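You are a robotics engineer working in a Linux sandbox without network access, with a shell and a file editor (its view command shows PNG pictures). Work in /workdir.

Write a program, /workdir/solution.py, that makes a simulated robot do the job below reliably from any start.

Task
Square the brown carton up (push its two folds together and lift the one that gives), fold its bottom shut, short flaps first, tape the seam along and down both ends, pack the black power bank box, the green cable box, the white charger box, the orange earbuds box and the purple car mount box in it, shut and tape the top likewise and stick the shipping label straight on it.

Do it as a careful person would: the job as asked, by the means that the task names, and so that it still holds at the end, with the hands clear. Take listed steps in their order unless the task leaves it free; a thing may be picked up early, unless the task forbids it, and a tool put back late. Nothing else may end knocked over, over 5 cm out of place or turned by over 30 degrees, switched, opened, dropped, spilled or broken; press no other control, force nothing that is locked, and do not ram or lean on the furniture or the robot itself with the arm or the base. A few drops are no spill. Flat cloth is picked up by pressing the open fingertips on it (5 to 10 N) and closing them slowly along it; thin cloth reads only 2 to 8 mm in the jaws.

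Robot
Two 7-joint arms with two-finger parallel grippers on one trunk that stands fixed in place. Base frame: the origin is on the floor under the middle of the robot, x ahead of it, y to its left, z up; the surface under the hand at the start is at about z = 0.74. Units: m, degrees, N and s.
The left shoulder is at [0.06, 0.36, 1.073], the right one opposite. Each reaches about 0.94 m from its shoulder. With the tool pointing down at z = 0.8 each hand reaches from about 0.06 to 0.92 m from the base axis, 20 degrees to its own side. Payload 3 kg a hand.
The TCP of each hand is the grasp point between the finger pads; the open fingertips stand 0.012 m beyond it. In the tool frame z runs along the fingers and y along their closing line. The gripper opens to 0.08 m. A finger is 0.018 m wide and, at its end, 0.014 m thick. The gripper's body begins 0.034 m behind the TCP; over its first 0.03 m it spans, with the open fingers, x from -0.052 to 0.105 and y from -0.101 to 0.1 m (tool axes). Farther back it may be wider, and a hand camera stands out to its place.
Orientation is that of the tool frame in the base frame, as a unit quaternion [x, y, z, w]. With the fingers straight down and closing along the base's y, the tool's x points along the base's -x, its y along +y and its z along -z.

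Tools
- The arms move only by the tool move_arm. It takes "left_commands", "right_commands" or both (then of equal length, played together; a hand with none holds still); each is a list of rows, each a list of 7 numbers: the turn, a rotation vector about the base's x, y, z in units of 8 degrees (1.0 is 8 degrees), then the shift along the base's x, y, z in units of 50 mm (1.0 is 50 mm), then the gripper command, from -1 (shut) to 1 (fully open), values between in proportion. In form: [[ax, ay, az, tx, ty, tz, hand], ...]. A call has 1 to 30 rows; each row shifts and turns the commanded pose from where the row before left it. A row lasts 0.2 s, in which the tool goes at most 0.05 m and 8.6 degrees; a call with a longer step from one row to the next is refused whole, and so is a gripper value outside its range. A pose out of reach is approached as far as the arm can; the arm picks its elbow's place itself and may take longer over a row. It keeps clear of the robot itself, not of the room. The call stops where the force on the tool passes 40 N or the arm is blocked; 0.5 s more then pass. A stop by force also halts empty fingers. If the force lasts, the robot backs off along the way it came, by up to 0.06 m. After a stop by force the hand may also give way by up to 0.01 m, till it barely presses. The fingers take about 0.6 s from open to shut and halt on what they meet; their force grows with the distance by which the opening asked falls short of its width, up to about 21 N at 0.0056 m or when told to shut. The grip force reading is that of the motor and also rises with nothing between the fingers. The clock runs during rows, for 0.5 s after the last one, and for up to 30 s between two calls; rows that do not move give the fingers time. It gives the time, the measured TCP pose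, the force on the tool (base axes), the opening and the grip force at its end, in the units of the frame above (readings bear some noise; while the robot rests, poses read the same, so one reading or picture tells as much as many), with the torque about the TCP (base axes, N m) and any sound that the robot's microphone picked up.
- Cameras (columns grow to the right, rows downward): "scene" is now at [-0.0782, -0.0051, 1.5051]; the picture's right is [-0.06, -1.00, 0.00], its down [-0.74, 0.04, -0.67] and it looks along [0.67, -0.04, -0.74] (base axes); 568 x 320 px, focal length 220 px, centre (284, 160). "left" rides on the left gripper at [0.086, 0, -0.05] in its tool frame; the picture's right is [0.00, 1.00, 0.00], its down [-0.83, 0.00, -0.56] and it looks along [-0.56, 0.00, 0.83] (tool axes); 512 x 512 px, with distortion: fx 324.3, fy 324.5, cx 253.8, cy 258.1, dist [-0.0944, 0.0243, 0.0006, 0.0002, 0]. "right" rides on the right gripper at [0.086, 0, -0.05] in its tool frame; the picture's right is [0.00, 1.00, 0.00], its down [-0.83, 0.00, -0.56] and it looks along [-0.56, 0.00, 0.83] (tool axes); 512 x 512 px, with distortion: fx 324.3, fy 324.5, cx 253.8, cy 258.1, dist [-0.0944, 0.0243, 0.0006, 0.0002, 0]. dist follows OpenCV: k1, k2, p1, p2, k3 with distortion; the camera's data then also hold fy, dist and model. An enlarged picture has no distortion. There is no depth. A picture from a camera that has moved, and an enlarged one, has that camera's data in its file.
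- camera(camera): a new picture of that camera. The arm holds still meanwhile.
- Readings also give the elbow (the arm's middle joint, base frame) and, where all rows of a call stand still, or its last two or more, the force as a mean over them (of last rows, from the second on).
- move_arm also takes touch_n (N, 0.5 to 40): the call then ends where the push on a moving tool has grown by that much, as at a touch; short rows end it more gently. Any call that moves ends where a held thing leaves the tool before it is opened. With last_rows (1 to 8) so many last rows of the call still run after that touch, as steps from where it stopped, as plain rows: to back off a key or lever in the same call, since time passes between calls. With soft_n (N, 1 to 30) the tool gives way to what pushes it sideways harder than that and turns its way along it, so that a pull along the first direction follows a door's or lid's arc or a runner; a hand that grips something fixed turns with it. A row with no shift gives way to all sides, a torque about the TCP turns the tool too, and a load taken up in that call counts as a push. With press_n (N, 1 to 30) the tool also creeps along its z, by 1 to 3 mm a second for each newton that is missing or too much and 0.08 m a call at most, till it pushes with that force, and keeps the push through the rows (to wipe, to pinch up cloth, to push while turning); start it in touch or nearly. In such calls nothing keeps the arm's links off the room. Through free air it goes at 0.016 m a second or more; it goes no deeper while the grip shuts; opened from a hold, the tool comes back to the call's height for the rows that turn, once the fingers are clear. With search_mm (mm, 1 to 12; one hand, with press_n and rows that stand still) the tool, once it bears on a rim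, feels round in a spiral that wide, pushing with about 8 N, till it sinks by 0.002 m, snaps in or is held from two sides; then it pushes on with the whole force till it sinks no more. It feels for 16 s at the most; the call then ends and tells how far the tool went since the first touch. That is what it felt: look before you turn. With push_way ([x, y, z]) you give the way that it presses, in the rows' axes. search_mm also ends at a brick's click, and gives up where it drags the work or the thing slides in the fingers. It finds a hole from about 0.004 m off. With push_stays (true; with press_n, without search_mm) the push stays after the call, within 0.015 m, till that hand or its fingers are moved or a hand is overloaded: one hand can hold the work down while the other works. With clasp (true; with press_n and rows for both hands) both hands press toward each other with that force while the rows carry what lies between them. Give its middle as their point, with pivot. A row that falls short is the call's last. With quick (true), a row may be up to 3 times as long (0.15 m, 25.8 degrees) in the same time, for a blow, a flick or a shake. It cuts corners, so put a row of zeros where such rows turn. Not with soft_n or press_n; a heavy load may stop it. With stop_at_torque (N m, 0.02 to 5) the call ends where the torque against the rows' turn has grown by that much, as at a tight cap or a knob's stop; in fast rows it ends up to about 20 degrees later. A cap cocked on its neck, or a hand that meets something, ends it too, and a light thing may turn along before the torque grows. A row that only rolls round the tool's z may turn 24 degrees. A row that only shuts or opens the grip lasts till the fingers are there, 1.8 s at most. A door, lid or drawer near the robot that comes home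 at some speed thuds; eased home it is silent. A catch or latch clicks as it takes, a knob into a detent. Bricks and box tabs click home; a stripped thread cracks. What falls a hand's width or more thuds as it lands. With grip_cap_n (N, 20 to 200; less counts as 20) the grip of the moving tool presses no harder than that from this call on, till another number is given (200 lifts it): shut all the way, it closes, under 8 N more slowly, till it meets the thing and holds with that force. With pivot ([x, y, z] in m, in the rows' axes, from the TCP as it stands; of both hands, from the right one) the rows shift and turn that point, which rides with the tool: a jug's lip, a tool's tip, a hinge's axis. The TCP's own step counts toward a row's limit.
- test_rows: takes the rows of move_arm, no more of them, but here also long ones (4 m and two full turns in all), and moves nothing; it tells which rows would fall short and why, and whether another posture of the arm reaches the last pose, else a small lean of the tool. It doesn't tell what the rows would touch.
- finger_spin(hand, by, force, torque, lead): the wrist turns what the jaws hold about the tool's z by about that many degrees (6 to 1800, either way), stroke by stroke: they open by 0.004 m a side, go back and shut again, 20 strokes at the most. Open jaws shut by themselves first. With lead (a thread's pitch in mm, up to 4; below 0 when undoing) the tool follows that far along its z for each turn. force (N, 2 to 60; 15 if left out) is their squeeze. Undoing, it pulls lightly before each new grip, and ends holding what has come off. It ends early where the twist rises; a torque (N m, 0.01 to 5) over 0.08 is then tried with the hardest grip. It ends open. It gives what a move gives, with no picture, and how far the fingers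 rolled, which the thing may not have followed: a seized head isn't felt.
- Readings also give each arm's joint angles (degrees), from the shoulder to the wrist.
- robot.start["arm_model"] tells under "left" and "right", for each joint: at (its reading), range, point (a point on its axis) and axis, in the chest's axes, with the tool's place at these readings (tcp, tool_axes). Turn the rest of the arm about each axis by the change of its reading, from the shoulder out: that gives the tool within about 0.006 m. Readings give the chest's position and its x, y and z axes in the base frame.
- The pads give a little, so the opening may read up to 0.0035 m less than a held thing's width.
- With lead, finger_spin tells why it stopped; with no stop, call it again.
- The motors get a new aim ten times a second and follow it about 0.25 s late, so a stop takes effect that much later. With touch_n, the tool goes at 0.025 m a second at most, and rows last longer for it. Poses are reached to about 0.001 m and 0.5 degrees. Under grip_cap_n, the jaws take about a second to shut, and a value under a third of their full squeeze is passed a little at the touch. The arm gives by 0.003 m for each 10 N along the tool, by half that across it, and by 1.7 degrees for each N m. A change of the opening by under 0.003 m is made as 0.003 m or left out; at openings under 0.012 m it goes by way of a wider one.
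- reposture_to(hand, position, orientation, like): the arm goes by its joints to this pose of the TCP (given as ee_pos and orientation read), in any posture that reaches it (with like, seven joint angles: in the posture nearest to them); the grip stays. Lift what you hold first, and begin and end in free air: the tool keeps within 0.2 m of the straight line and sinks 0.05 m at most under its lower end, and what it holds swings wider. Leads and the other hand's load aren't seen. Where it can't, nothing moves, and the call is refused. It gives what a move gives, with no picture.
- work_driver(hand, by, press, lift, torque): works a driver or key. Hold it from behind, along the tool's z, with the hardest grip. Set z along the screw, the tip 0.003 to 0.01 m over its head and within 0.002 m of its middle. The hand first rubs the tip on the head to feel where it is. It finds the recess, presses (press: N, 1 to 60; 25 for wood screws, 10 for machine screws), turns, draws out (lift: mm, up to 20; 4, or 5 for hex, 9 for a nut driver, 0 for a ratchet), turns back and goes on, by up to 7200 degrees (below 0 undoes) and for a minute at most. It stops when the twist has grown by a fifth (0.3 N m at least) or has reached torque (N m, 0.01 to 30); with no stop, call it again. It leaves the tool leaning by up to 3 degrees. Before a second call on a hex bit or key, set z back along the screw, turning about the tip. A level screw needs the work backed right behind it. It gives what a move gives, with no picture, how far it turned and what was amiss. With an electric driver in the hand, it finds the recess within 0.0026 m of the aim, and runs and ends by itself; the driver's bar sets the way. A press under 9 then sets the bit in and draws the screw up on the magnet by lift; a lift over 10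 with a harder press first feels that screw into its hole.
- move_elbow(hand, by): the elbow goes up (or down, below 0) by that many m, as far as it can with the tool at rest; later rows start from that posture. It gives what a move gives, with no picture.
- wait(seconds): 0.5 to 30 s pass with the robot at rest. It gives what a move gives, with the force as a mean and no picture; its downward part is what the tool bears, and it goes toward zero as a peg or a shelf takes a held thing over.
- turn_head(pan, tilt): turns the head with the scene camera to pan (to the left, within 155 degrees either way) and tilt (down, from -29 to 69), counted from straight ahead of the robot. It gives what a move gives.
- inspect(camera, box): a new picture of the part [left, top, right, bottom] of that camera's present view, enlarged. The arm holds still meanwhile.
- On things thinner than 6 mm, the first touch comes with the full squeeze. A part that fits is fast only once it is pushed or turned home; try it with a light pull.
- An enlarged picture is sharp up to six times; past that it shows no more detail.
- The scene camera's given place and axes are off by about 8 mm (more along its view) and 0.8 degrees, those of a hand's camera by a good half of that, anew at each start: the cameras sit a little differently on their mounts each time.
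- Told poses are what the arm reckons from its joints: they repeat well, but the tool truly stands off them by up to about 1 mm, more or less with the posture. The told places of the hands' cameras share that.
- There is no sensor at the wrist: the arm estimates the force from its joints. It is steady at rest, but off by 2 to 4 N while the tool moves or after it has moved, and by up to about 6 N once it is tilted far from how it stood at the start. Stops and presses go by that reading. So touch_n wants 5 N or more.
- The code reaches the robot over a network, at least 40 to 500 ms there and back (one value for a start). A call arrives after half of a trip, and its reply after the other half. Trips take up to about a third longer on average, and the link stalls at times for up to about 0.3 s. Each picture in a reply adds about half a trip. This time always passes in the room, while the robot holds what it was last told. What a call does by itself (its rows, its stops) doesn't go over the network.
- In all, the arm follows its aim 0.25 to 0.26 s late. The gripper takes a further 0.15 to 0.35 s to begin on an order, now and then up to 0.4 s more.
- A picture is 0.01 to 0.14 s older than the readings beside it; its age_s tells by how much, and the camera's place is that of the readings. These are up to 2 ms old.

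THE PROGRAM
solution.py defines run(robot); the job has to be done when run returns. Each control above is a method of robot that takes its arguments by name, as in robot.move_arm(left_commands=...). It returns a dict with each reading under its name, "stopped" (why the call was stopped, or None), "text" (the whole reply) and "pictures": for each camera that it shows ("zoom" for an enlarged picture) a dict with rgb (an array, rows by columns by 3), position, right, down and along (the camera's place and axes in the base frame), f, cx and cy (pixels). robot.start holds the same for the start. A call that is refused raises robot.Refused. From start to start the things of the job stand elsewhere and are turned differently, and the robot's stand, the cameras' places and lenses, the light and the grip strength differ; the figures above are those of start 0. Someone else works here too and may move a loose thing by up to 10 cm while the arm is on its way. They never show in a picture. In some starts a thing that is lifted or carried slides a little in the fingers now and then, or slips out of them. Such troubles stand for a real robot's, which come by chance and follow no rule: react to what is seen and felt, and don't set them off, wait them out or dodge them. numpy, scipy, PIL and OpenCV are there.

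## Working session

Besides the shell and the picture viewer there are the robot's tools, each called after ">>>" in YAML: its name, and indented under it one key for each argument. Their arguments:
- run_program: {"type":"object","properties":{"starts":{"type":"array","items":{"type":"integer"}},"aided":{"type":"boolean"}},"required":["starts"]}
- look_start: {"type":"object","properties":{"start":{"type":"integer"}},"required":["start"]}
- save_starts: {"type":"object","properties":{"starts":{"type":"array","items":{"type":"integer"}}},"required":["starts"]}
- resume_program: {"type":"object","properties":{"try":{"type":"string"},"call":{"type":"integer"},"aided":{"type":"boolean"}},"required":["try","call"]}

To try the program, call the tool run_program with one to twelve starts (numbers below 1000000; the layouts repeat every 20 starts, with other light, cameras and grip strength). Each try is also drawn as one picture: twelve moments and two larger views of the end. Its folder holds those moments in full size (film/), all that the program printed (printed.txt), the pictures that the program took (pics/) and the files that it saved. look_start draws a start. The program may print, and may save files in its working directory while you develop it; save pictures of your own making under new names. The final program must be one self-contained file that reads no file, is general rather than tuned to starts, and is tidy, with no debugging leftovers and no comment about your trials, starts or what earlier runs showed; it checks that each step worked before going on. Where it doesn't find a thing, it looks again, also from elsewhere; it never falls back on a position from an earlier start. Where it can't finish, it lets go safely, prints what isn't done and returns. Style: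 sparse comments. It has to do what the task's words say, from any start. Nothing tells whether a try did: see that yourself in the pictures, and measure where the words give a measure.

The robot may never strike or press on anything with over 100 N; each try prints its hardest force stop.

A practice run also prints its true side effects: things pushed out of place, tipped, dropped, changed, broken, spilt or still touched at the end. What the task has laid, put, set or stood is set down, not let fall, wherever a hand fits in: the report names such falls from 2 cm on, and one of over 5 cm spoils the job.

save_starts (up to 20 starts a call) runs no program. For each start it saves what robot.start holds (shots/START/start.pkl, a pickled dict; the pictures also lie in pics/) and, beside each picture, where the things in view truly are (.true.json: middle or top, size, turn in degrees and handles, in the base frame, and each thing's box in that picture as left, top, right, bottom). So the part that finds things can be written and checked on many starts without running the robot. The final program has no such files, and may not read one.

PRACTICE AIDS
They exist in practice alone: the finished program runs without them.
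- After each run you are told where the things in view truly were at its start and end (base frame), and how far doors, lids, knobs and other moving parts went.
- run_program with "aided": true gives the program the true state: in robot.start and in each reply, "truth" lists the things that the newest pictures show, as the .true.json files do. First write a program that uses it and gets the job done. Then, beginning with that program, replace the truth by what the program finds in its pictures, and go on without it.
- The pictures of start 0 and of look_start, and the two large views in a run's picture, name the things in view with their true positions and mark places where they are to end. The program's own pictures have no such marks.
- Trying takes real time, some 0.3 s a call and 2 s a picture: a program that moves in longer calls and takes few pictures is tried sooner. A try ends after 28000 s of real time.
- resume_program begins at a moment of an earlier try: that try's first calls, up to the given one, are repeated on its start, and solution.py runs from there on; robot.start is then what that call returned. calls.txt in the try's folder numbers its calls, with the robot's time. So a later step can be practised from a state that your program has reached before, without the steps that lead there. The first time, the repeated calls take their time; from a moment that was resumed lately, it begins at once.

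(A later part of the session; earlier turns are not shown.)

```bash
cd /workdir; ls runs | tail -14; ls runs/096_start164 | head -20; grep -n "DRILL slip left" -A32 runs/096_start164/log.txt | cut -c1-230 | tail -75
```

```text
095_start162
095_start163
096_start164
096_start165
096_start166
096_start167
096_start168
096_start169
096_start170
096_start171
096_start172
096_start173
096_start174
096_start175
calls.txt
ck_21.pkl
ck_325.pkl
ck_353.pkl
ck_380.pkl
ck_450.pkl
ck_471.pkl
ck_516.pkl
ck_549.pkl
ck_59.pkl
ck_591.pkl
ck_90.pkl
film
film.png
log.txt
pics
printed.txt
rec_001_tour.pkl
rec_003_survey.pkl
rec_004_survey.pkl
401-#420 t735 seize:1003 | l [0.659,0.418,0.849] e[0,0,-1] 0d F[0.7,0.1,0.5] g59.7 
402-#421 t736 seize:991 | l [0.659,0.418,0.849] e[0,0,-1] 0d F[0.6,0.1,0.7] g55.8 q[-3,26,-6,132,-18,-5,-160] 
403-   saw green [0.659,0.418] 9 s1.30 err [1,1] 0.6 t0 
404-#424 t738 seize:994 | l [0.659,0.418,0.822] e[0,0,0] 0d F[0.0,-0.8,0.1] g55.8 
405-   extra {'stopped': "stopped in row 5 (left hand): the force on the tool changed by as much as was asked; the commanded pose now lies on the row's line, as far along as th"}
406-#425 t741 feel:278 | l [0.659,0.42,0.792] e[0,1,20] 1d F[0.2,-0.8,0.3] g55.8 q[-1,35,-8,129,-19,-12,-158] 
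407-#426 t742 seize:1003 | l [0.658,0.416,0.85] e[-1,-2,0] 1d F[0.6,-1.6,-0.2] g55.8 
--
459:   !! DRILL slip left [0.737 0.407 0.988] 0.0
460-#484 t829 fetch:1533 | l [0.737,0.407,0.988] e[146,166,-10] 65d F[0.0,-0.5,0.6] g0.0 q[-26,21,23,110,-19,32,-151] 
461-#485 t829 feel:278 | l [0.737,0.407,0.988] e[0,0,0] 0d F[-0.1,-0.5,0.6] g0.0 
462-#486 t834 after_mishap:1603 | l [0.569,0.042,0.978] e[-1,-1,0] 0d F[0.5,-0.4,0.7] g50.1 q[18,24,23,100,-32,76,-42] 
463-   carton [0.567,0.024] -6.3 flaps [-36,-34,1,-1] looks 2 err [4,1] -0.3 true [-34,-34,1,0] 
464-   inside orange !! no ([0.152, 0.437, 0.015], -79, 0)
465-#489 t839 take:1528 | l [0.787,0.461,0.984] e[1,0,0] 0d F[0.1,1.3,0.6] g80.1 q[-33,30,27,103,-18,24,-177] 
466-#490 t841 seize:991 | l [0.786,0.461,0.853] e[0,0,0] 0d F[-1.4,0.0,0.5] g80.1 q[-27,43,18,102,-26,11,-172] 
467-   saw orange [0.766,0.444] 5 s1.70 err [0,2] 0.3 t0 !! moved 0.027 5
468-#494 t844 seize:994 | l [0.766,0.444,0.826] e[0,0,1] 0d F[1.8,-0.9,-1.3] g80.1 
469-#495 t847 feel:278 | l [0.767,0.443,0.776] e[0,0,1] 0d F[0.9,-0.3,-1.5] g80.1 
470-   still orange [0.766,0.444] 5 s1.70 err [0,2] 0.3 t0 
471-#498 t850 seize:998 | l [0.766,0.444,0.776] e[0,0,1] 0d F[0.9,-0.5,-1.6] g50.7 N30.1 
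472-#499 t851 fetch:1532 | l [0.766,0.444,0.805] e[0,0,0] 0d F[0.5,-1.1,-2.3] g50.7 
473-#500 t855 fetch:1533 | l [0.591,0.241,0.999] e[0,0,1] 0d F[1.4,-0.7,-0.5] g50.7 q[4,8,16,120,-32,63,-58] 
474-#501 t857 stow:1538 | l [0.569,0.042,0.978] e[0,0,0] 0d F[-0.1,-0.1,-1.5] g50.7 q[19,24,23,100,-32,76,-42] 
475-   carton [0.568,0.024] -6.3 flaps [-35,-34,1,0] looks 2 err [5,1] -0.3 true [-34,-34,1,0] 
476-#504 t860 stow:1546 | l [0.57,0.042,0.855] e[1,0,-1] 0d F[-0.4,0.7,1.1] g50.7 
477-#505 t862 stow:1547 | l [0.593,0.04,0.831] e[0,0,0] 1d F[0.6,0.3,1.1] g50.7 
478-#506 t864 feel:278 | l [0.593,0.039,0.813] e[0,0,2] 1d F[0.7,1.0,5.0] g50.7 
479-#507 t865 stow:1550 | l [0.593,0.039,0.813] e[0,0,2] 0d F[0.8,0.3,0.7] g79.8 
480-#508 t868 stow:1553 | l [0.57,0.042,0.839] e[1,0,0] 0d F[0.4,-0.2,1.7] g79.8 
481-#509 t870 push_aside:1562 | l [0.57,0.042,0.839] e[0,0,0] 0d F[-0.1,-0.1,2.0] g0.0 
482-#510 t872 push_aside:1563 | l [0.569,0.042,0.806] e[0,-1,0] 0d F[-0.7,-0.3,0.8] g0.0 
483-#511 t873 push_aside:1565 | l [0.569,0.043,0.806] e[0,0,0] 0d F[-0.7,0.0,1.5] g21.9 
484-#512 t874 push_aside:1565 | l [0.569,0.042,0.806] e[0,0,0] 0d F[-0.6,-0.1,1.6] g44.1 
485-#513 t876 push_aside:1565 | l [0.569,0.043,0.806] e[0,0,0] 0d F[-0.6,0.0,1.6] g66.0 
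486-#514 t878 push_aside:1566 | l [0.569,0.042,0.978] e[0,0,0] 0d F[0.2,0.5,0.3] g50.1 q[20,24,21,100,-31,76,-42] 
487-   carton [0.567,0.024] -6.3 flaps [-35,-34,-1,-1] looks 2 err [4,1] -0.3 true [-34,-34,0,0] 
488-   inside orange  ([0.072, 0.016, 0.042], 0, 0)
489-===== pack purple car mount box #516 03:45:45
490-#517 t883 take:1528 | l [0.801,0.352,0.985] e[1,1,0] 0d F[-0.5,-0.5,1.2] g80.1 q[-22,31,25,100,-28,27,-159] 
491-#518 t885 seize:991 | l [0.8,0.351,0.857] e[-1,0,0] 0d F[-0.2,0.7,-0.7] g80.1 q[-15,43,15,100,-37,14,-150] 
--
500:   !! DRILL slip left [0.57  0.042 0.978] 0.0
501-#530 t902 stow:1538 | l [0.57,0.042,0.978] e[0,0,0] 0d F[0.3,0.9,0.2] g0.0 q[16,25,26,100,-33,77,-42] 
502-#531 t903 feel:278 | l [0.57,0.043,0.986] e[0,0,1] 0d F[-0.5,1.9,-0.4] g0.0 
503-#532 t906 after_mishap:1603 | l [0.569,0.042,0.978] e[0,-1,1] 0d F[-1.2,0.8,-0.3] g50.4 q[16,25,26,100,-34,77,-41] 
504-   carton [0.567,0.024] -6.3 flaps [-36,-34,-1,-1] looks 2 err [4,1] -0.3 true [-34,-34,0,0] 
505-   inside purple  ([0.0, -0.003, 0.047], -1, 0)
506-===== regrip purple car mount box #534 03:46:16
507-#535 t909 regrip:1572 | l [0.569,0.043,0.853] e[0,1,0] 0d F[1.2,0.3,-0.2] g66.3 q[18,36,22,102,-39,66,-34] 
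508-#536 t911 feel:278 | l [0.57,0.042,0.813] e[0,0,0] 0d F[-0.6,-0.2,1.4] g66.3 
509-#537 t913 regrip:1574 | l [0.57,0.042,0.813] e[0,0,0] 0d F[-0.7,-0.1,1.6] g48.6 
510-#538 t914 regrip:1577 | l [0.569,0.042,0.853] e[-1,0,0] 0d F[0.0,-0.6,-0.1] g48.6 
511-#539 t916 after_mishap:1608 | l [0.569,0.042,0.979] e[0,0,1] 0d F[-1.7,-1.2,-0.3] g48.6 q[17,25,25,100,-33,77,-42] 
512-#540 t917 stow:1538 | l [0.57,0.043,0.978] e[1,1,0] 0d F[-0.1,0.0,0.7] g48.6 q[17,25,25,100,-33,77,-42] 
513-   carton [0.568,0.025] -6.3 flaps [-35,-34,-1,-1] looks 2 err [5,1] -0.3 true [-34,-34,0,0] 
514-#543 t920 stow:1546 | l [0.57,0.042,0.854] e[0,0,0] 0d F[0.5,0.4,-1.1] g48.6 
515-#544 t922 stow:1547 | l [0.57,0.041,0.828] e[0,-1,-1] 0d F[1.3,1.0,-0.4] g48.6 
516-   extra {'stopped': "stopped in row 2 (left hand): the force on the tool changed by as much as was asked; the commanded pose now lies on the row's line, as far along as th"}
517-#545 t923 feel:278 | l [0.57,0.042,0.813] e[0,0,4] 0d F[1.8,0.1,0.6] g48.6 q[20,40,20,102,-41,63,-33] 
518-#546 t925 stow:1550 | l [0.57,0.042,0.813] e[0,0,0] 0d F[1.9,0.5,-0.2] g61.8 
519-#547 t927 stow:1556 | l [0.568,0.043,0.978] e[-1,1,0] 0d F[1.8,0.4,-0.4] g61.8 q[18,24,24,100,-32,77,-42] 
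520-   carton [0.568,0.024] -6.3 flaps [-35,-34,-1,-1] looks 2 err [4,1] -0.3 true [-34,-34,0,0] 
521-   inside purple  ([-0.001, -0.005, 0.047], -1, 0)
522-===== shut_top  #549 03:46:44
523-===== fold_shorts  #549 03:46:44
524-#550 t932 fold_shorts:1124 | l [0.426,0.04,0.952] e[0,0,0] 0d F[-1.4,0.7,1.0] g0.0 q[12,-3,30,143,-5,34,-50] | r [0.709,0.009,0.956] e[0,0,0] 0d F[0.1,0.2,-0.6] g0.0 q[18,45,16,69,-11,69,-49] 
525-#551 t933 fold_shorts:1125 | l [0.436,0.039,0.909] e[0,0,0] 0d F[0.4,-0.9,-0.4] g0.0 | r [0.698,0.01,0.913] e[0,0,0] 0d F[1.4,-0.1,-0.1] g0.0 
526-#552 t934 fold_shorts:1127 | l [0.435,0.039,0.908] e[-1,0,-2] 0d F[-2.7,0.3,-2.4] g29.4 | r [0.698,0.009,0.913] e[0,-1,0] 0d F[3.7,-1.4,0.0] g29.7 
527-#553 t936 fold_shorts:1127 | l [0.435,0.04,0.908] e[-2,1,-2] 0d F[-3.7,0.3,-2.7] g54.6 | r [0.699,0.009,0.913] e[1,-1,0] 1d F[4.3,-2.2,-0.2] g54.0 
528-#554 t937 fold_shorts:1127 | l [0.435,0.039,0.907] e[-1,0,-2] 0d F[-3.1,0.7,-2.1] g78.9 | r [0.699,0.009,0.914] e[1,-1,1] 0d F[4.1,-2.0,0.3] g79.2 
529-#555 t942 fold_shorts:1128 | l [0.441,0.038,0.835] e[1,-1,3] 1d F[1.3,-0.7,6.9] g80.1 | r [0.695,0.011,0.839] e[1,1,4] 0d F[1.4,1.2,7.1] g80.1 
530-#556 t943 fold_shorts:1130 | l [0.44,0.039,0.948] e[0,0,-1] 0d F[0.9,-0.3,-1.0] g79.8 | r [0.694,0.01,0.953] e[0,-1,0] 0d F[1.5,-0.2,-0.5] g79.8 
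531-#557 t945 fold_shorts:1131 | l [0.519,0.202,0.969] e[0,1,0] 0d F[0.3,-0.4,-0.9] g79.8 q[2,-5,18,143,0,35,-77] | r [0.616,-0.152,0.974] e[0,0,0] 0d F[1.2,-0.2,0.5] g79.8 q[4,15,17,114,-5,53,-60] 
532-   carton [0.571,0.023] -6.7 flaps [-34,-33,67,64] looks 3 err [4,2] 0.3 true [-34,-34,68,64] 
```

```bash
cd /workdir; ls runs/096_start175 | grep -v "rec_\|ck_"; cat runs/096_start175/printed.txt; grep -n "!!" runs/096_start175/log.txt | cut -c1-200; for i in 152 153 154 155 156 157 158 159 160 161 162 163; do echo "--- $i"; cat runs/095_start$i/printed.txt | cut -c1-200; done
```

```text
calls.txt
film
film.png
log.txt
pics
printed.txt
solution.py
Trying again: drill
Packing was cut short: drill
Packing was cut short: drill
Packing was cut short: stopped in row 2 (left hand): the held thing left the tool; the commanded pose is now the measured one
Packing was cut short: drill
The carton is packed, taped and labelled.
203:   !! DRILL slip right [ 0.642 -0.16   0.944] 0.0
205:   !! take_gun Stuck('drill') 
233:   saw tape [0.593,-0.148] -14 s0.79 err [0,1] 0.1 t0 !! moved 0.056 22
256:   !! drill end take tape [0.631,-0.179] 6 s0.80 err [-1,0] -0.3 t0 [0.004 2.054]
274:   !! #274 heard thud
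275:   !! DRILL slip right [ 0.554 -0.162  0.924] 0.0
280:   saw tape [0.526,-0.169] -4 s0.81 err [0,0] 0.3 t0 !! moved 0.106 9
298:   !! drill end back tape [0.638,-0.187] 4 s0.83 err [0,0] -0.3 t0 [0.012 4.064]
336:   !! #344 heard thud
337:   !! DRILL slip left [0.548 0.364 0.99 ] 0.0
342:   inside black !! no ([-0.043, 0.294, 0.014], -105, 0)
345:   saw black [0.547,0.371] -26 s1.31 err [1,1] 0.5 t0 !! moved 0.032 24
405:   !! #423 heard thud
406:   !! DRILL slip left [0.54  0.09  0.978] 0.0
431:   inside orange !! no ([0.115, 0.466, 0.015], -79, 0)
441:   !! DRILL slip left [0.54  0.09  0.978] 0.0
--- 152
Packing was cut short: stopped in row 4 (left hand): the held thing left the tool; the commanded pose is now the measured one
Trying again: the hand does not get round the white charger box
Trying again: a long flap stays up
Trying again: a long flap stays up
Stopped: a long flap stays up. Not done: folding its top shut, taping its top, sticking the label on.
--- 153
Trying again: stopped in row 5 (right hand): the held thing left the tool; the commanded pose is now the measured one
The carton is packed, taped and labelled.
--- 154
The carton is packed, taped and labelled.
--- 155
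Packing was cut short: stopped in row 16 (left hand): the held thing left the tool; the commanded pose is now the measured one
The carton is packed, taped and labelled.
--- 156
Packing was cut short: stopped in row 10 (left hand): the held thing left the tool; the commanded pose is now the measured one
The carton is packed, taped and labelled.
--- 157
Trying again: stopped in row 8 (right hand): the held thing left the tool; the commanded pose is now the measured one
Trying again: no tape comes off on the flaps
Packing was cut short: stopped in row 2 (left hand): the held thing left the tool; the commanded pose is now the measured one
The carton is packed, taped and labelled.
--- 158
The carton is packed, taped and labelled.
--- 159
The carton is packed, taped and labelled.
--- 160
Trying again: no tape comes off on the flaps
The carton is packed, taped and labelled.
--- 161
Packing was cut short: stopped in row 11 (left hand): the held thing left the tool; the commanded pose is now the measured one
The carton is packed, taped and labelled.
--- 162
The carton is packed, taped and labelled.
--- 163
Trying again: no tape comes off on the flaps
Trying again: no tape comes off on the flaps
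The tape gun is not back in its place.
Trying again: the hand does not get round the tape gun
The carton is packed, taped and labelled.
```

```bash
cd /workdir; for r in runs/09[0-6]_start*; do if [ -f $r/log.txt ]; then grep -H "leaves the tool\|left the tool\|slip\|has left the hand" $r/log.txt | grep -v DRILL | cut -c1-260; fi; done | head -60
```

```text
runs/090_start27/log.txt:   extra {'stopped': 'stopped in row 16 (right hand): the held thing left the tool; the commanded pose is now the measured one'}
runs/090_start27/log.txt:FAILED 6 take_gun Stuck('stopped in row 16 (right hand): the held thing left the tool; the commanded pose is now the measured one') []
runs/090_start43/log.txt:   extra {'stopped': 'stopped in row 10 (right hand): the held thing left the tool; the commanded pose is now the measured one'}
runs/090_start43/log.txt:FAILED 22 take_gun Stuck('stopped in row 10 (right hand): the held thing left the tool; the commanded pose is now the measured one') []
runs/090_start44/log.txt:   extra {'stopped': 'stopped in row 18 (right hand): the held thing left the tool; the commanded pose is now the measured one'}
runs/090_start44/log.txt:FAILED 22 take_gun Stuck('stopped in row 18 (right hand): the held thing left the tool; the commanded pose is now the measured one') ['#319 heard thud']
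runs/091_start43/log.txt:   extra {'stopped': 'stopped in row 5 (right hand): the held thing left the tool; the commanded pose is now the measured one'}
runs/092_start103/log.txt:   extra {'stopped': 'stopped in row 13 (right hand): the held thing left the tool; the commanded pose is now the measured one'}
runs/092_start103/log.txt:   !! take_gun Stuck('stopped in row 13 (right hand): the held thing left the tool; the commanded pose is now the measured one') 
runs/092_start110/log.txt:   extra {'stopped': 'stopped in row 29 (right hand): the held thing left the tool; the commanded pose is now the measured one'}
runs/092_start110/log.txt:   extra {'stopped': 'stopped in row 6 (right hand): the held thing left the tool; the commanded pose is now the measured one'}
runs/092_start110/log.txt:   !! take_gun Stuck('stopped in row 6 (right hand): the held thing left the tool; the commanded pose is now the measured one') 
runs/093_start128/log.txt:   extra {'stopped': 'stopped in row 2 (left hand): the held thing left the tool; the commanded pose is now the measured one'}
runs/093_start128/log.txt:   extra {'stopped': 'stopped in row 18 (right hand): the held thing left the tool; the commanded pose is now the measured one'}
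runs/093_start139/log.txt:   extra {'stopped': 'stopped in row 4 (left hand): the held thing left the tool; the commanded pose is now the measured one'}
runs/094_start140/log.txt:#193 t416 slip:1855 | r [0.6,-0.326,0.898] e[0,0,0] 0d F[1.9,0.8,5.9] g49.9 
runs/094_start140/log.txt:#194 t418 slip:1856 | r [0.601,-0.326,0.898] e[1,0,0] 0d F[2.3,0.3,5.4] g0.0 
runs/094_start140/log.txt:#925 t1670 slip:1855 | l [0.491,0.25,0.854] e[0,0,0] 0d F[1.5,2.2,2.9] g79.9 
runs/094_start140/log.txt:#926 t1672 slip:1856 | l [0.491,0.25,0.854] e[0,0,0] 0d F[1.4,2.2,2.9] g0.0 
runs/094_start140/log.txt:#970 t1761 slip:1855 | l [0.575,0.361,0.852] e[0,0,0] 0d F[-1.8,1.3,-0.9] g80.1 
runs/094_start140/log.txt:#971 t1763 slip:1856 | l [0.575,0.361,0.852] e[0,0,0] 0d F[-1.8,1.3,-0.9] g0.0 
runs/094_start140/log.txt:#1312 t2417 slip:1855 | l [0.518,-0.007,0.831] e[0,-1,0] 0d F[0.4,1.4,-0.9] g60.3 
runs/094_start140/log.txt:#1313 t2419 slip:1856 | l [0.518,-0.007,0.831] e[0,-1,0] 0d F[0.4,1.4,-0.9] g0.0 
runs/094_start142/log.txt:#199 t365 slip:1855 | r [0.637,-0.225,0.939] e[0,0,1] 1d F[-4.9,-0.8,-1.3] g50.4 
runs/094_start142/log.txt:#200 t367 slip:1856 | r [0.637,-0.225,0.939] e[0,1,1] 1d F[-4.3,-0.2,-1.6] g0.0 
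runs/094_start142/log.txt:#270 t477 slip:1855 | r [0.68,-0.223,0.945] e[0,0,0] 1d F[-0.1,0.6,2.8] g50.0 q[-18,47,28,76,16,92,42] 
runs/094_start142/log.txt:#537 t886 slip:1855 | l [0.621,0.462,0.853] e[0,1,1] 0d F[0.0,3.6,-2.4] g79.9 
runs/094_start142/log.txt:#538 t888 slip:1856 | l [0.621,0.462,0.853] e[0,1,1] 0d F[0.0,3.6,-2.3] g0.0 
runs/094_start142/log.txt:#643 t1105 slip:1855 | l [0.539,0.044,0.978] e[0,0,0] 0d F[0.1,0.1,0.5] g49.9 thud
runs/094_start142/log.txt:#644 t1107 slip:1856 | l [0.539,0.044,0.978] e[0,0,0] 0d F[0.1,0.2,0.4] g0.0 
runs/094_start142/log.txt:#759 t1310 slip:1855 | l [0.735,0.461,0.855] e[0,0,0] 0d F[0.0,-0.7,1.1] g80.0 
runs/094_start142/log.txt:#760 t1312 slip:1856 | l [0.735,0.461,0.855] e[0,0,0] 0d F[-0.1,-0.7,1.0] g0.0 
runs/094_start143/log.txt:#198 t397 slip:1855 | r [0.626,-0.362,0.936] e[-1,1,-5] 3d F[-1.2,-0.5,-7.6] g49.9 thud
runs/094_start143/log.txt:#199 t399 slip:1856 | r [0.626,-0.362,0.936] e[-1,1,-5] 3d F[-1.2,-0.3,-7.6] g0.0 
runs/094_start143/log.txt:#250 t492 slip:1855 | r [0.692,-0.314,0.97] e[0,0,0] 0d F[-1.3,0.6,6.2] g49.9 
runs/094_start143/log.txt:#251 t494 slip:1856 | r [0.692,-0.314,0.97] e[1,0,0] 0d F[-1.4,0.3,5.8] g0.0 
runs/094_start144/log.txt:#200 t392 slip:1855 | r [0.79,-0.181,0.978] e[0,0,0] 0d F[0.1,-0.2,3.5] g49.9 
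runs/094_start144/log.txt:#201 t394 slip:1856 | r [0.791,-0.181,0.978] e[0,0,0] 0d F[-0.1,-0.9,4.1] g0.0 
runs/094_start145/log.txt:#225 t503 slip:1855 | r [0.523,-0.326,0.899] e[0,0,0] 0d F[0.7,-1.4,4.0] g50.0 
runs/094_start145/log.txt:#226 t505 slip:1856 | r [0.523,-0.326,0.9] e[0,0,0] 0d F[0.7,-1.4,3.9] g0.0 
runs/094_start145/log.txt:#279 t608 slip:1855 | r [0.714,-0.205,0.98] e[0,0,0] 0d F[0.8,-0.8,3.5] g50.0 
runs/094_start145/log.txt:#280 t611 slip:1856 | r [0.714,-0.205,0.98] e[0,0,0] 0d F[0.8,-0.7,3.6] g0.0 
runs/094_start146/log.txt:#199 t360 slip:1855 | r [0.842,-0.166,0.979] e[0,0,0] 0d F[-0.4,1.0,4.2] g49.8 
runs/094_start146/log.txt:#200 t361 slip:1856 | r [0.842,-0.166,0.979] e[0,1,1] 0d F[-0.3,1.0,4.2] g0.0 
runs/094_start147/log.txt:#217 t394 slip:1855 | r [0.626,-0.306,0.899] e[0,0,0] 0d F[-0.5,1.4,3.4] g50.1 
runs/094_start147/log.txt:#218 t396 slip:1856 | r [0.626,-0.306,0.899] e[0,0,0] 0d F[-0.9,1.7,3.8] g0.0 
runs/094_start147/log.txt:#280 t493 slip:1855 | r [0.69,-0.273,0.935] e[0,0,0] 0d F[-0.2,-0.4,3.7] g50.1 
runs/094_start147/log.txt:#281 t494 slip:1856 | r [0.69,-0.273,0.934] e[-1,0,0] 0d F[-0.2,-0.6,3.9] g0.0 
runs/094_start147/log.txt:#349 t611 slip:1855 | l [0.526,0.262,0.853] e[1,0,0] 0d F[0.1,0.4,-0.8] g79.8 
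runs/094_start147/log.txt:#350 t613 slip:1856 | l [0.526,0.262,0.853] e[1,0,0] 0d F[0.0,0.3,-0.7] g0.0 
runs/094_start147/log.txt:#371 t652 slip:1855 | l [0.538,0.005,0.827] e[1,1,0] 0d F[0.9,0.5,3.2] g63.9 
runs/094_start147/log.txt:#372 t654 slip:1856 | l [0.538,0.005,0.827] e[1,1,0] 0d F[1.0,0.5,3.2] g0.0 
runs/094_start147/log.txt:#463 t797 slip:1855 | l [0.734,0.352,0.855] e[0,0,0] 0d F[0.8,0.8,-1.8] g80.1 
runs/094_start147/log.txt:#464 t799 slip:1856 | l [0.734,0.352,0.855] e[0,0,0] 0d F[0.9,0.6,-1.9] g0.0 
runs/094_start148/log.txt:#270 t531 slip:1855 | r [0.594,-0.338,0.899] e[0,0,0] 0d F[0.2,0.3,4.7] g50.2 
runs/094_start148/log.txt:#271 t533 slip:1856 | r [0.594,-0.338,0.899] e[0,0,1] 0d F[0.0,0.3,4.6] g0.0 
runs/094_start148/log.txt:#323 t622 slip:1855 | r [0.691,-0.264,0.972] e[1,0,0] 0d F[0.4,0.4,3.8] g49.8 
runs/094_start148/log.txt:#324 t624 slip:1856 | r [0.691,-0.264,0.973] e[1,0,1] 0d F[0.3,0.4,4.3] g0.0 
runs/094_start148/log.txt:#957 t1918 slip:1855 | l [0.593,0.248,0.859] e[0,-1,0] 0d F[0.9,-0.7,0.2] g79.9 
runs/094_start148/log.txt:#958 t1920 slip:1856 | l [0.593,0.248,0.859] e[0,-1,0] 0d F[1.0,-0.7,0.2] g0.0 
```

```bash
cd /workdir; for r in 093_start128 093_start139 096_start175; do echo "== $r"; grep -n -B3 -A16 "(left hand): the held thing left" runs/$r/log.txt | cut -c1-200; done; head -5 runs/095_start157/calls.txt | cut -c1-300
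```

```text
== 093_start128
270-#277 t591 feel:277 | l [0.689,0.346,0.775] e[0,0,0] 0d F[0.6,0.9,-0.4] g80.2 
271-   still orange [0.688,0.346] -7 s1.70 err [1,-1] -0.2 t0 
272-#280 t595 seize:945 | l [0.689,0.346,0.775] e[0,0,0] 0d F[0.7,0.9,-0.4] g50.9 N26.3 
273:   extra {'stopped': 'stopped in row 2 (left hand): the held thing left the tool; the commanded pose is now the measured one'}
274-#281 t596 fetch:1434 | l [0.689,0.346,0.806] e[0,0,0] 0d F[1.2,-1.1,-0.6] g41.0 q[-9,36,4,122,-38,-6,-155] 
275-#282 t604 feel:277 | l [0.688,0.347,0.985] e[-1,0,0] 0d F[1.8,0.1,-0.6] g0.0 
276-#283 t610 pack:1479 | l [0.489,0.008,0.979] e[0,-1,1] 0d F[0.3,-0.3,-0.5] g50.2 q[9,21,41,110,-35,77,-36] 
277-   carton [0.486,-0.009] -10.8 flaps [-36,-34,0,-1] looks 2 err [4,-1] -0.8 true [-35,-34,0,0] 
278-   inside orange !! no ([0.13, 0.386, 0.015], -86, 0)
279-#286 t616 fetch:1432 | l [0.688,0.346,0.985] e[0,0,0] 0d F[-0.2,0.0,1.2] g80.2 q[-40,15,40,127,-19,15,-173] 
280-#287 t619 seize:940 | l [0.689,0.347,0.853] e[1,1,0] 0d F[0.9,1.5,-2.7] g80.2 q[-19,30,14,124,-40,0,-156] 
281-   saw orange [0.687,0.345] -7 s1.72 err [1,-1] 0.2 t0 
282-#290 t622 seize:943 | l [0.687,0.345,0.825] e[0,0,0] 0d F[-0.6,-0.4,0.7] g80.2 
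283-#291 t624 feel:277 | l [0.686,0.345,0.775] e[0,0,0] 0d F[0.0,0.2,2.7] g80.2 
284-   still orange [0.687,0.345] -7 s1.72 err [1,-1] 0.2 t0 
285-#294 t628 seize:945 | l [0.686,0.345,0.775] e[-1,0,0] 0d F[1.5,0.5,2.5] g50.9 N26.2 
286-#295 t629 fetch:1434 | l [0.686,0.345,0.804] e[0,0,-1] 0d F[0.4,-0.1,0.5] g50.9 
287-#296 t634 fetch:1435 | l [0.527,0.204,0.998] e[0,0,0] 0d F[-0.6,-0.5,0.4] g50.9 q[-16,0,43,130,-30,61,-57] 
288-#297 t636 stow:1440 | l [0.49,0.009,0.978] e[1,0,0] 0d F[-1.3,-0.9,-0.6] g50.9 q[2,23,49,110,-38,78,-33] 
289-   carton [0.486,-0.009] -10.7 flaps [-36,-34,0,-1] looks 2 err [4,-1] -0.7 true [-35,-34,0,0] 
== 093_start139
300-#311 t620 feel:277 | l [0.646,0.251,0.78] e[0,0,1] 1d F[-0.8,0.2,1.9] g80.1 
301-#312 t623 seize:945 | l [0.646,0.251,0.78] e[0,0,1] 1d F[-1.1,0.7,2.2] g48.6 N37.6 
302-#313 t624 fetch:1434 | l [0.646,0.251,0.81] e[1,0,1] 1d F[-0.9,0.0,1.6] g48.6 
303:   extra {'stopped': 'stopped in row 4 (left hand): the held thing left the tool; the commanded pose is now the measured one'}
304-   !! #314 heard thud
305-#314 t626 fetch:1435 | l [0.646,0.252,0.978] e[164,64,-20] 76d F[-0.7,0.5,2.0] g4.7 q[-10,8,19,132,-30,16,-141] thud
306-#315 t626 feel:277 | l [0.646,0.252,0.985] e[0,0,0] 0d F[-1.2,0.9,0.2] g0.0 
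307-#316 t631 pack:1479 | l [0.444,-0.009,0.978] e[0,0,0] 0d F[-0.4,-1.5,1.1] g49.9 q[20,16,32,114,-29,75,-35] 
308-   carton [0.44,-0.027] -10.8 flaps [-36,-33,-2,0] looks 2 err [2,-3] 0.2 true [-35,-35,-1,0] 
309-   inside purple !! no ([0.146, 0.311, 0.017], -74, 0)
310-#319 t636 fetch:1432 | l [0.646,0.252,0.985] e[0,1,0] 0d F[0.1,1.4,0.5] g80.1 q[-9,7,18,133,-29,16,-142] 
311-#320 t638 seize:940 | l [0.646,0.252,0.856] e[0,0,-1] 0d F[-0.2,0.9,-0.4] g80.1 q[5,25,-1,127,-62,3,-111] 
312-   saw purple [0.643,0.249] 5 s1.32 err [1,-2] 0.5 t0 
313-#323 t641 seize:943 | l [0.643,0.25,0.829] e[0,0,0] 0d F[0.1,-0.7,0.1] g80.1 
314-#324 t644 feel:277 | l [0.643,0.25,0.779] e[0,1,0] 0d F[-0.1,-1.1,0.9] g80.1 
315-   still purple [0.643,0.249] 5 s1.32 err [1,-2] 0.5 t0 
316-#327 t647 seize:945 | l [0.643,0.249,0.779] e[0,0,0] 0d F[-0.8,-0.9,0.0] g48.6 N37.2 
317-#328 t648 fetch:1434 | l [0.642,0.249,0.809] e[0,0,0] 0d F[0.4,-0.5,-1.6] g48.6 
318-#329 t652 fetch:1435 | l [0.48,0.187,0.998] e[-1,-1,0] 0d F[-0.8,-0.6,-0.4] g48.6 q[6,-6,25,136,-26,61,-55] 
319-#330 t654 stow:1440 | l [0.444,-0.009,0.978] e[0,0,0] 0d F[0.3,0.3,0.1] g48.6 q[19,16,34,114,-29,75,-34] 
== 096_start175
423-#439 t985 feel:278 | l [0.736,0.511,0.776] e[1,0,1] 0d F[1.0,-0.2,0.3] g80.0 
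424-   still orange [0.736,0.511] 0 s1.62 err [1,1] 0.2 t0 
425-#442 t989 seize:998 | l [0.736,0.511,0.776] e[0,0,1] 0d F[0.8,-0.1,-0.1] g50.8 N27.8 
426:   extra {'stopped': 'stopped in row 2 (left hand): the held thing left the tool; the commanded pose is now the measured one'}
427-#443 t991 fetch:1532 | l [0.736,0.511,0.805] e[0,0,0] 0d F[1.3,-0.1,-0.9] g0.0 q[-28,43,14,110,-16,2,-185] 
428-#444 t999 feel:278 | l [0.736,0.511,0.985] e[0,0,0] 0d F[-0.2,-0.9,-0.5] g0.0 
429-#445 t1004 after_mishap:1603 | l [0.539,0.089,0.979] e[0,0,1] 0d F[0.8,0.4,1.4] g50.4 q[8,15,31,114,-34,70,-45] 
430-   carton [0.536,0.072] -10.6 flaps [-36,-35,0,-1] looks 2 err [3,1] 0.4 true [-35,-34,0,0] 
431-   inside orange !! no ([0.115, 0.466, 0.015], -79, 0)
432-#448 t1010 take:1528 | l [0.736,0.512,0.984] e[0,1,0] 0d F[-1.5,-1.2,-1.5] g80.0 q[-38,23,26,113,-7,20,-190] 
433-#449 t1013 seize:991 | l [0.736,0.511,0.853] e[0,-1,0] 0d F[1.2,0.8,0.2] g80.0 q[-31,37,17,112,-15,6,-185] 
434-   saw orange [0.736,0.51] 0 s1.63 err [1,1] 0.2 t0 
435-#452 t1016 seize:994 | l [0.736,0.51,0.825] e[0,0,0] 0d F[-0.1,0.3,1.1] g80.0 
436-#453 t1019 feel:278 | l [0.736,0.51,0.775] e[0,0,0] 0d F[-0.8,0.4,1.1] g80.0 
437-   still orange [0.736,0.51] 0 s1.63 err [1,1] 0.2 t0 
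438-#456 t1024 seize:998 | l [0.736,0.51,0.775] e[0,1,0] 0d F[-0.5,0.1,0.0] g50.8 N27.7 
439-#457 t1025 fetch:1532 | l [0.736,0.51,0.805] e[0,0,0] 0d F[0.0,-0.9,-1.5] g50.8 
440-#458 t1030 fetch:1533 | l [0.576,0.286,0.998] e[-1,0,0] 0d F[0.9,1.1,0.8] g50.8 q[-7,3,23,128,-34,57,-64] 
441-   !! DRILL slip left [0.54  0.09  0.978] 0.0
442-#461 t1037 stow:1538 | l [0.54,0.09,0.978] e[0,0,0] 0d F[-0.4,0.1,0.1] g0.0 q[7,16,31,114,-34,70,-45] 
1 3.2 s move_arm
2 3.4 s camera
3 3.5 s camera
4 3.7 s inspect
5 3.9 s inspect
```

```bash
cd /workdir; grep -H "   tape \|no tape\|cut short" runs/096_start*/log.txt | cut -c1-170; grep -H "Taping was" runs/096_start*/printed.txt
```

```text
runs/096_start164/log.txt:   tape True xxxxxxxxxxxxxxxxxxxxxxxxxxx 
runs/096_start164/log.txt:   tape True xxxxxxxxxxxxxxxxxxxxxxxxxxx 
runs/096_start165/log.txt:   tape True xxxxxxxxxxxxxxxxxxxxxxxxxxx 
runs/096_start165/log.txt:   tape True xxxxxxxxxxxxxxxxxxxxxxxxxxx 
runs/096_start166/log.txt:   tape True xxxxxxxxxxxxxxxxxxxxxxxxxxx 
runs/096_start167/log.txt:   tape True xxxxxxxxxxxxxxxxxxxxxxxxxxx 
runs/096_start168/log.txt:   tape True xxxxxxxxxxxxxxxxxxxxxxxxxxx 
runs/096_start169/log.txt:   tape True xxxxxxxxxxxxxxxxxxxxxxxxxxx 
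runs/096_start170/log.txt:   tape True xxxxxxxxxxxxxxxxxxxxxxxxxxx 
runs/096_start171/log.txt:   tape True xxxxxxxxxxxxxxxxxxxxxxxxxxx 
runs/096_start172/log.txt:   tape True xxxxxxxxxxxxxxxxxxxxxxxxxxx 
runs/096_start173/log.txt:   tape True xxxxxxxxxxxxxxxxxxxxxxxxxxx 
runs/096_start174/log.txt:   tape True xxxxxxxxxxxxxxxxxxxxxxxxxxx 
runs/096_start174/log.txt:   tape True xxxxxxxxxxxxxxxxxxxxxxxxxxx 
runs/096_start175/log.txt:   tape True xxxxxxxxxxxxxxxxxxxxxxxxxxx 
runs/096_start175/log.txt:   tape True xxxxxxxxxxxxxxxxxxxxxxxxxxx 
```

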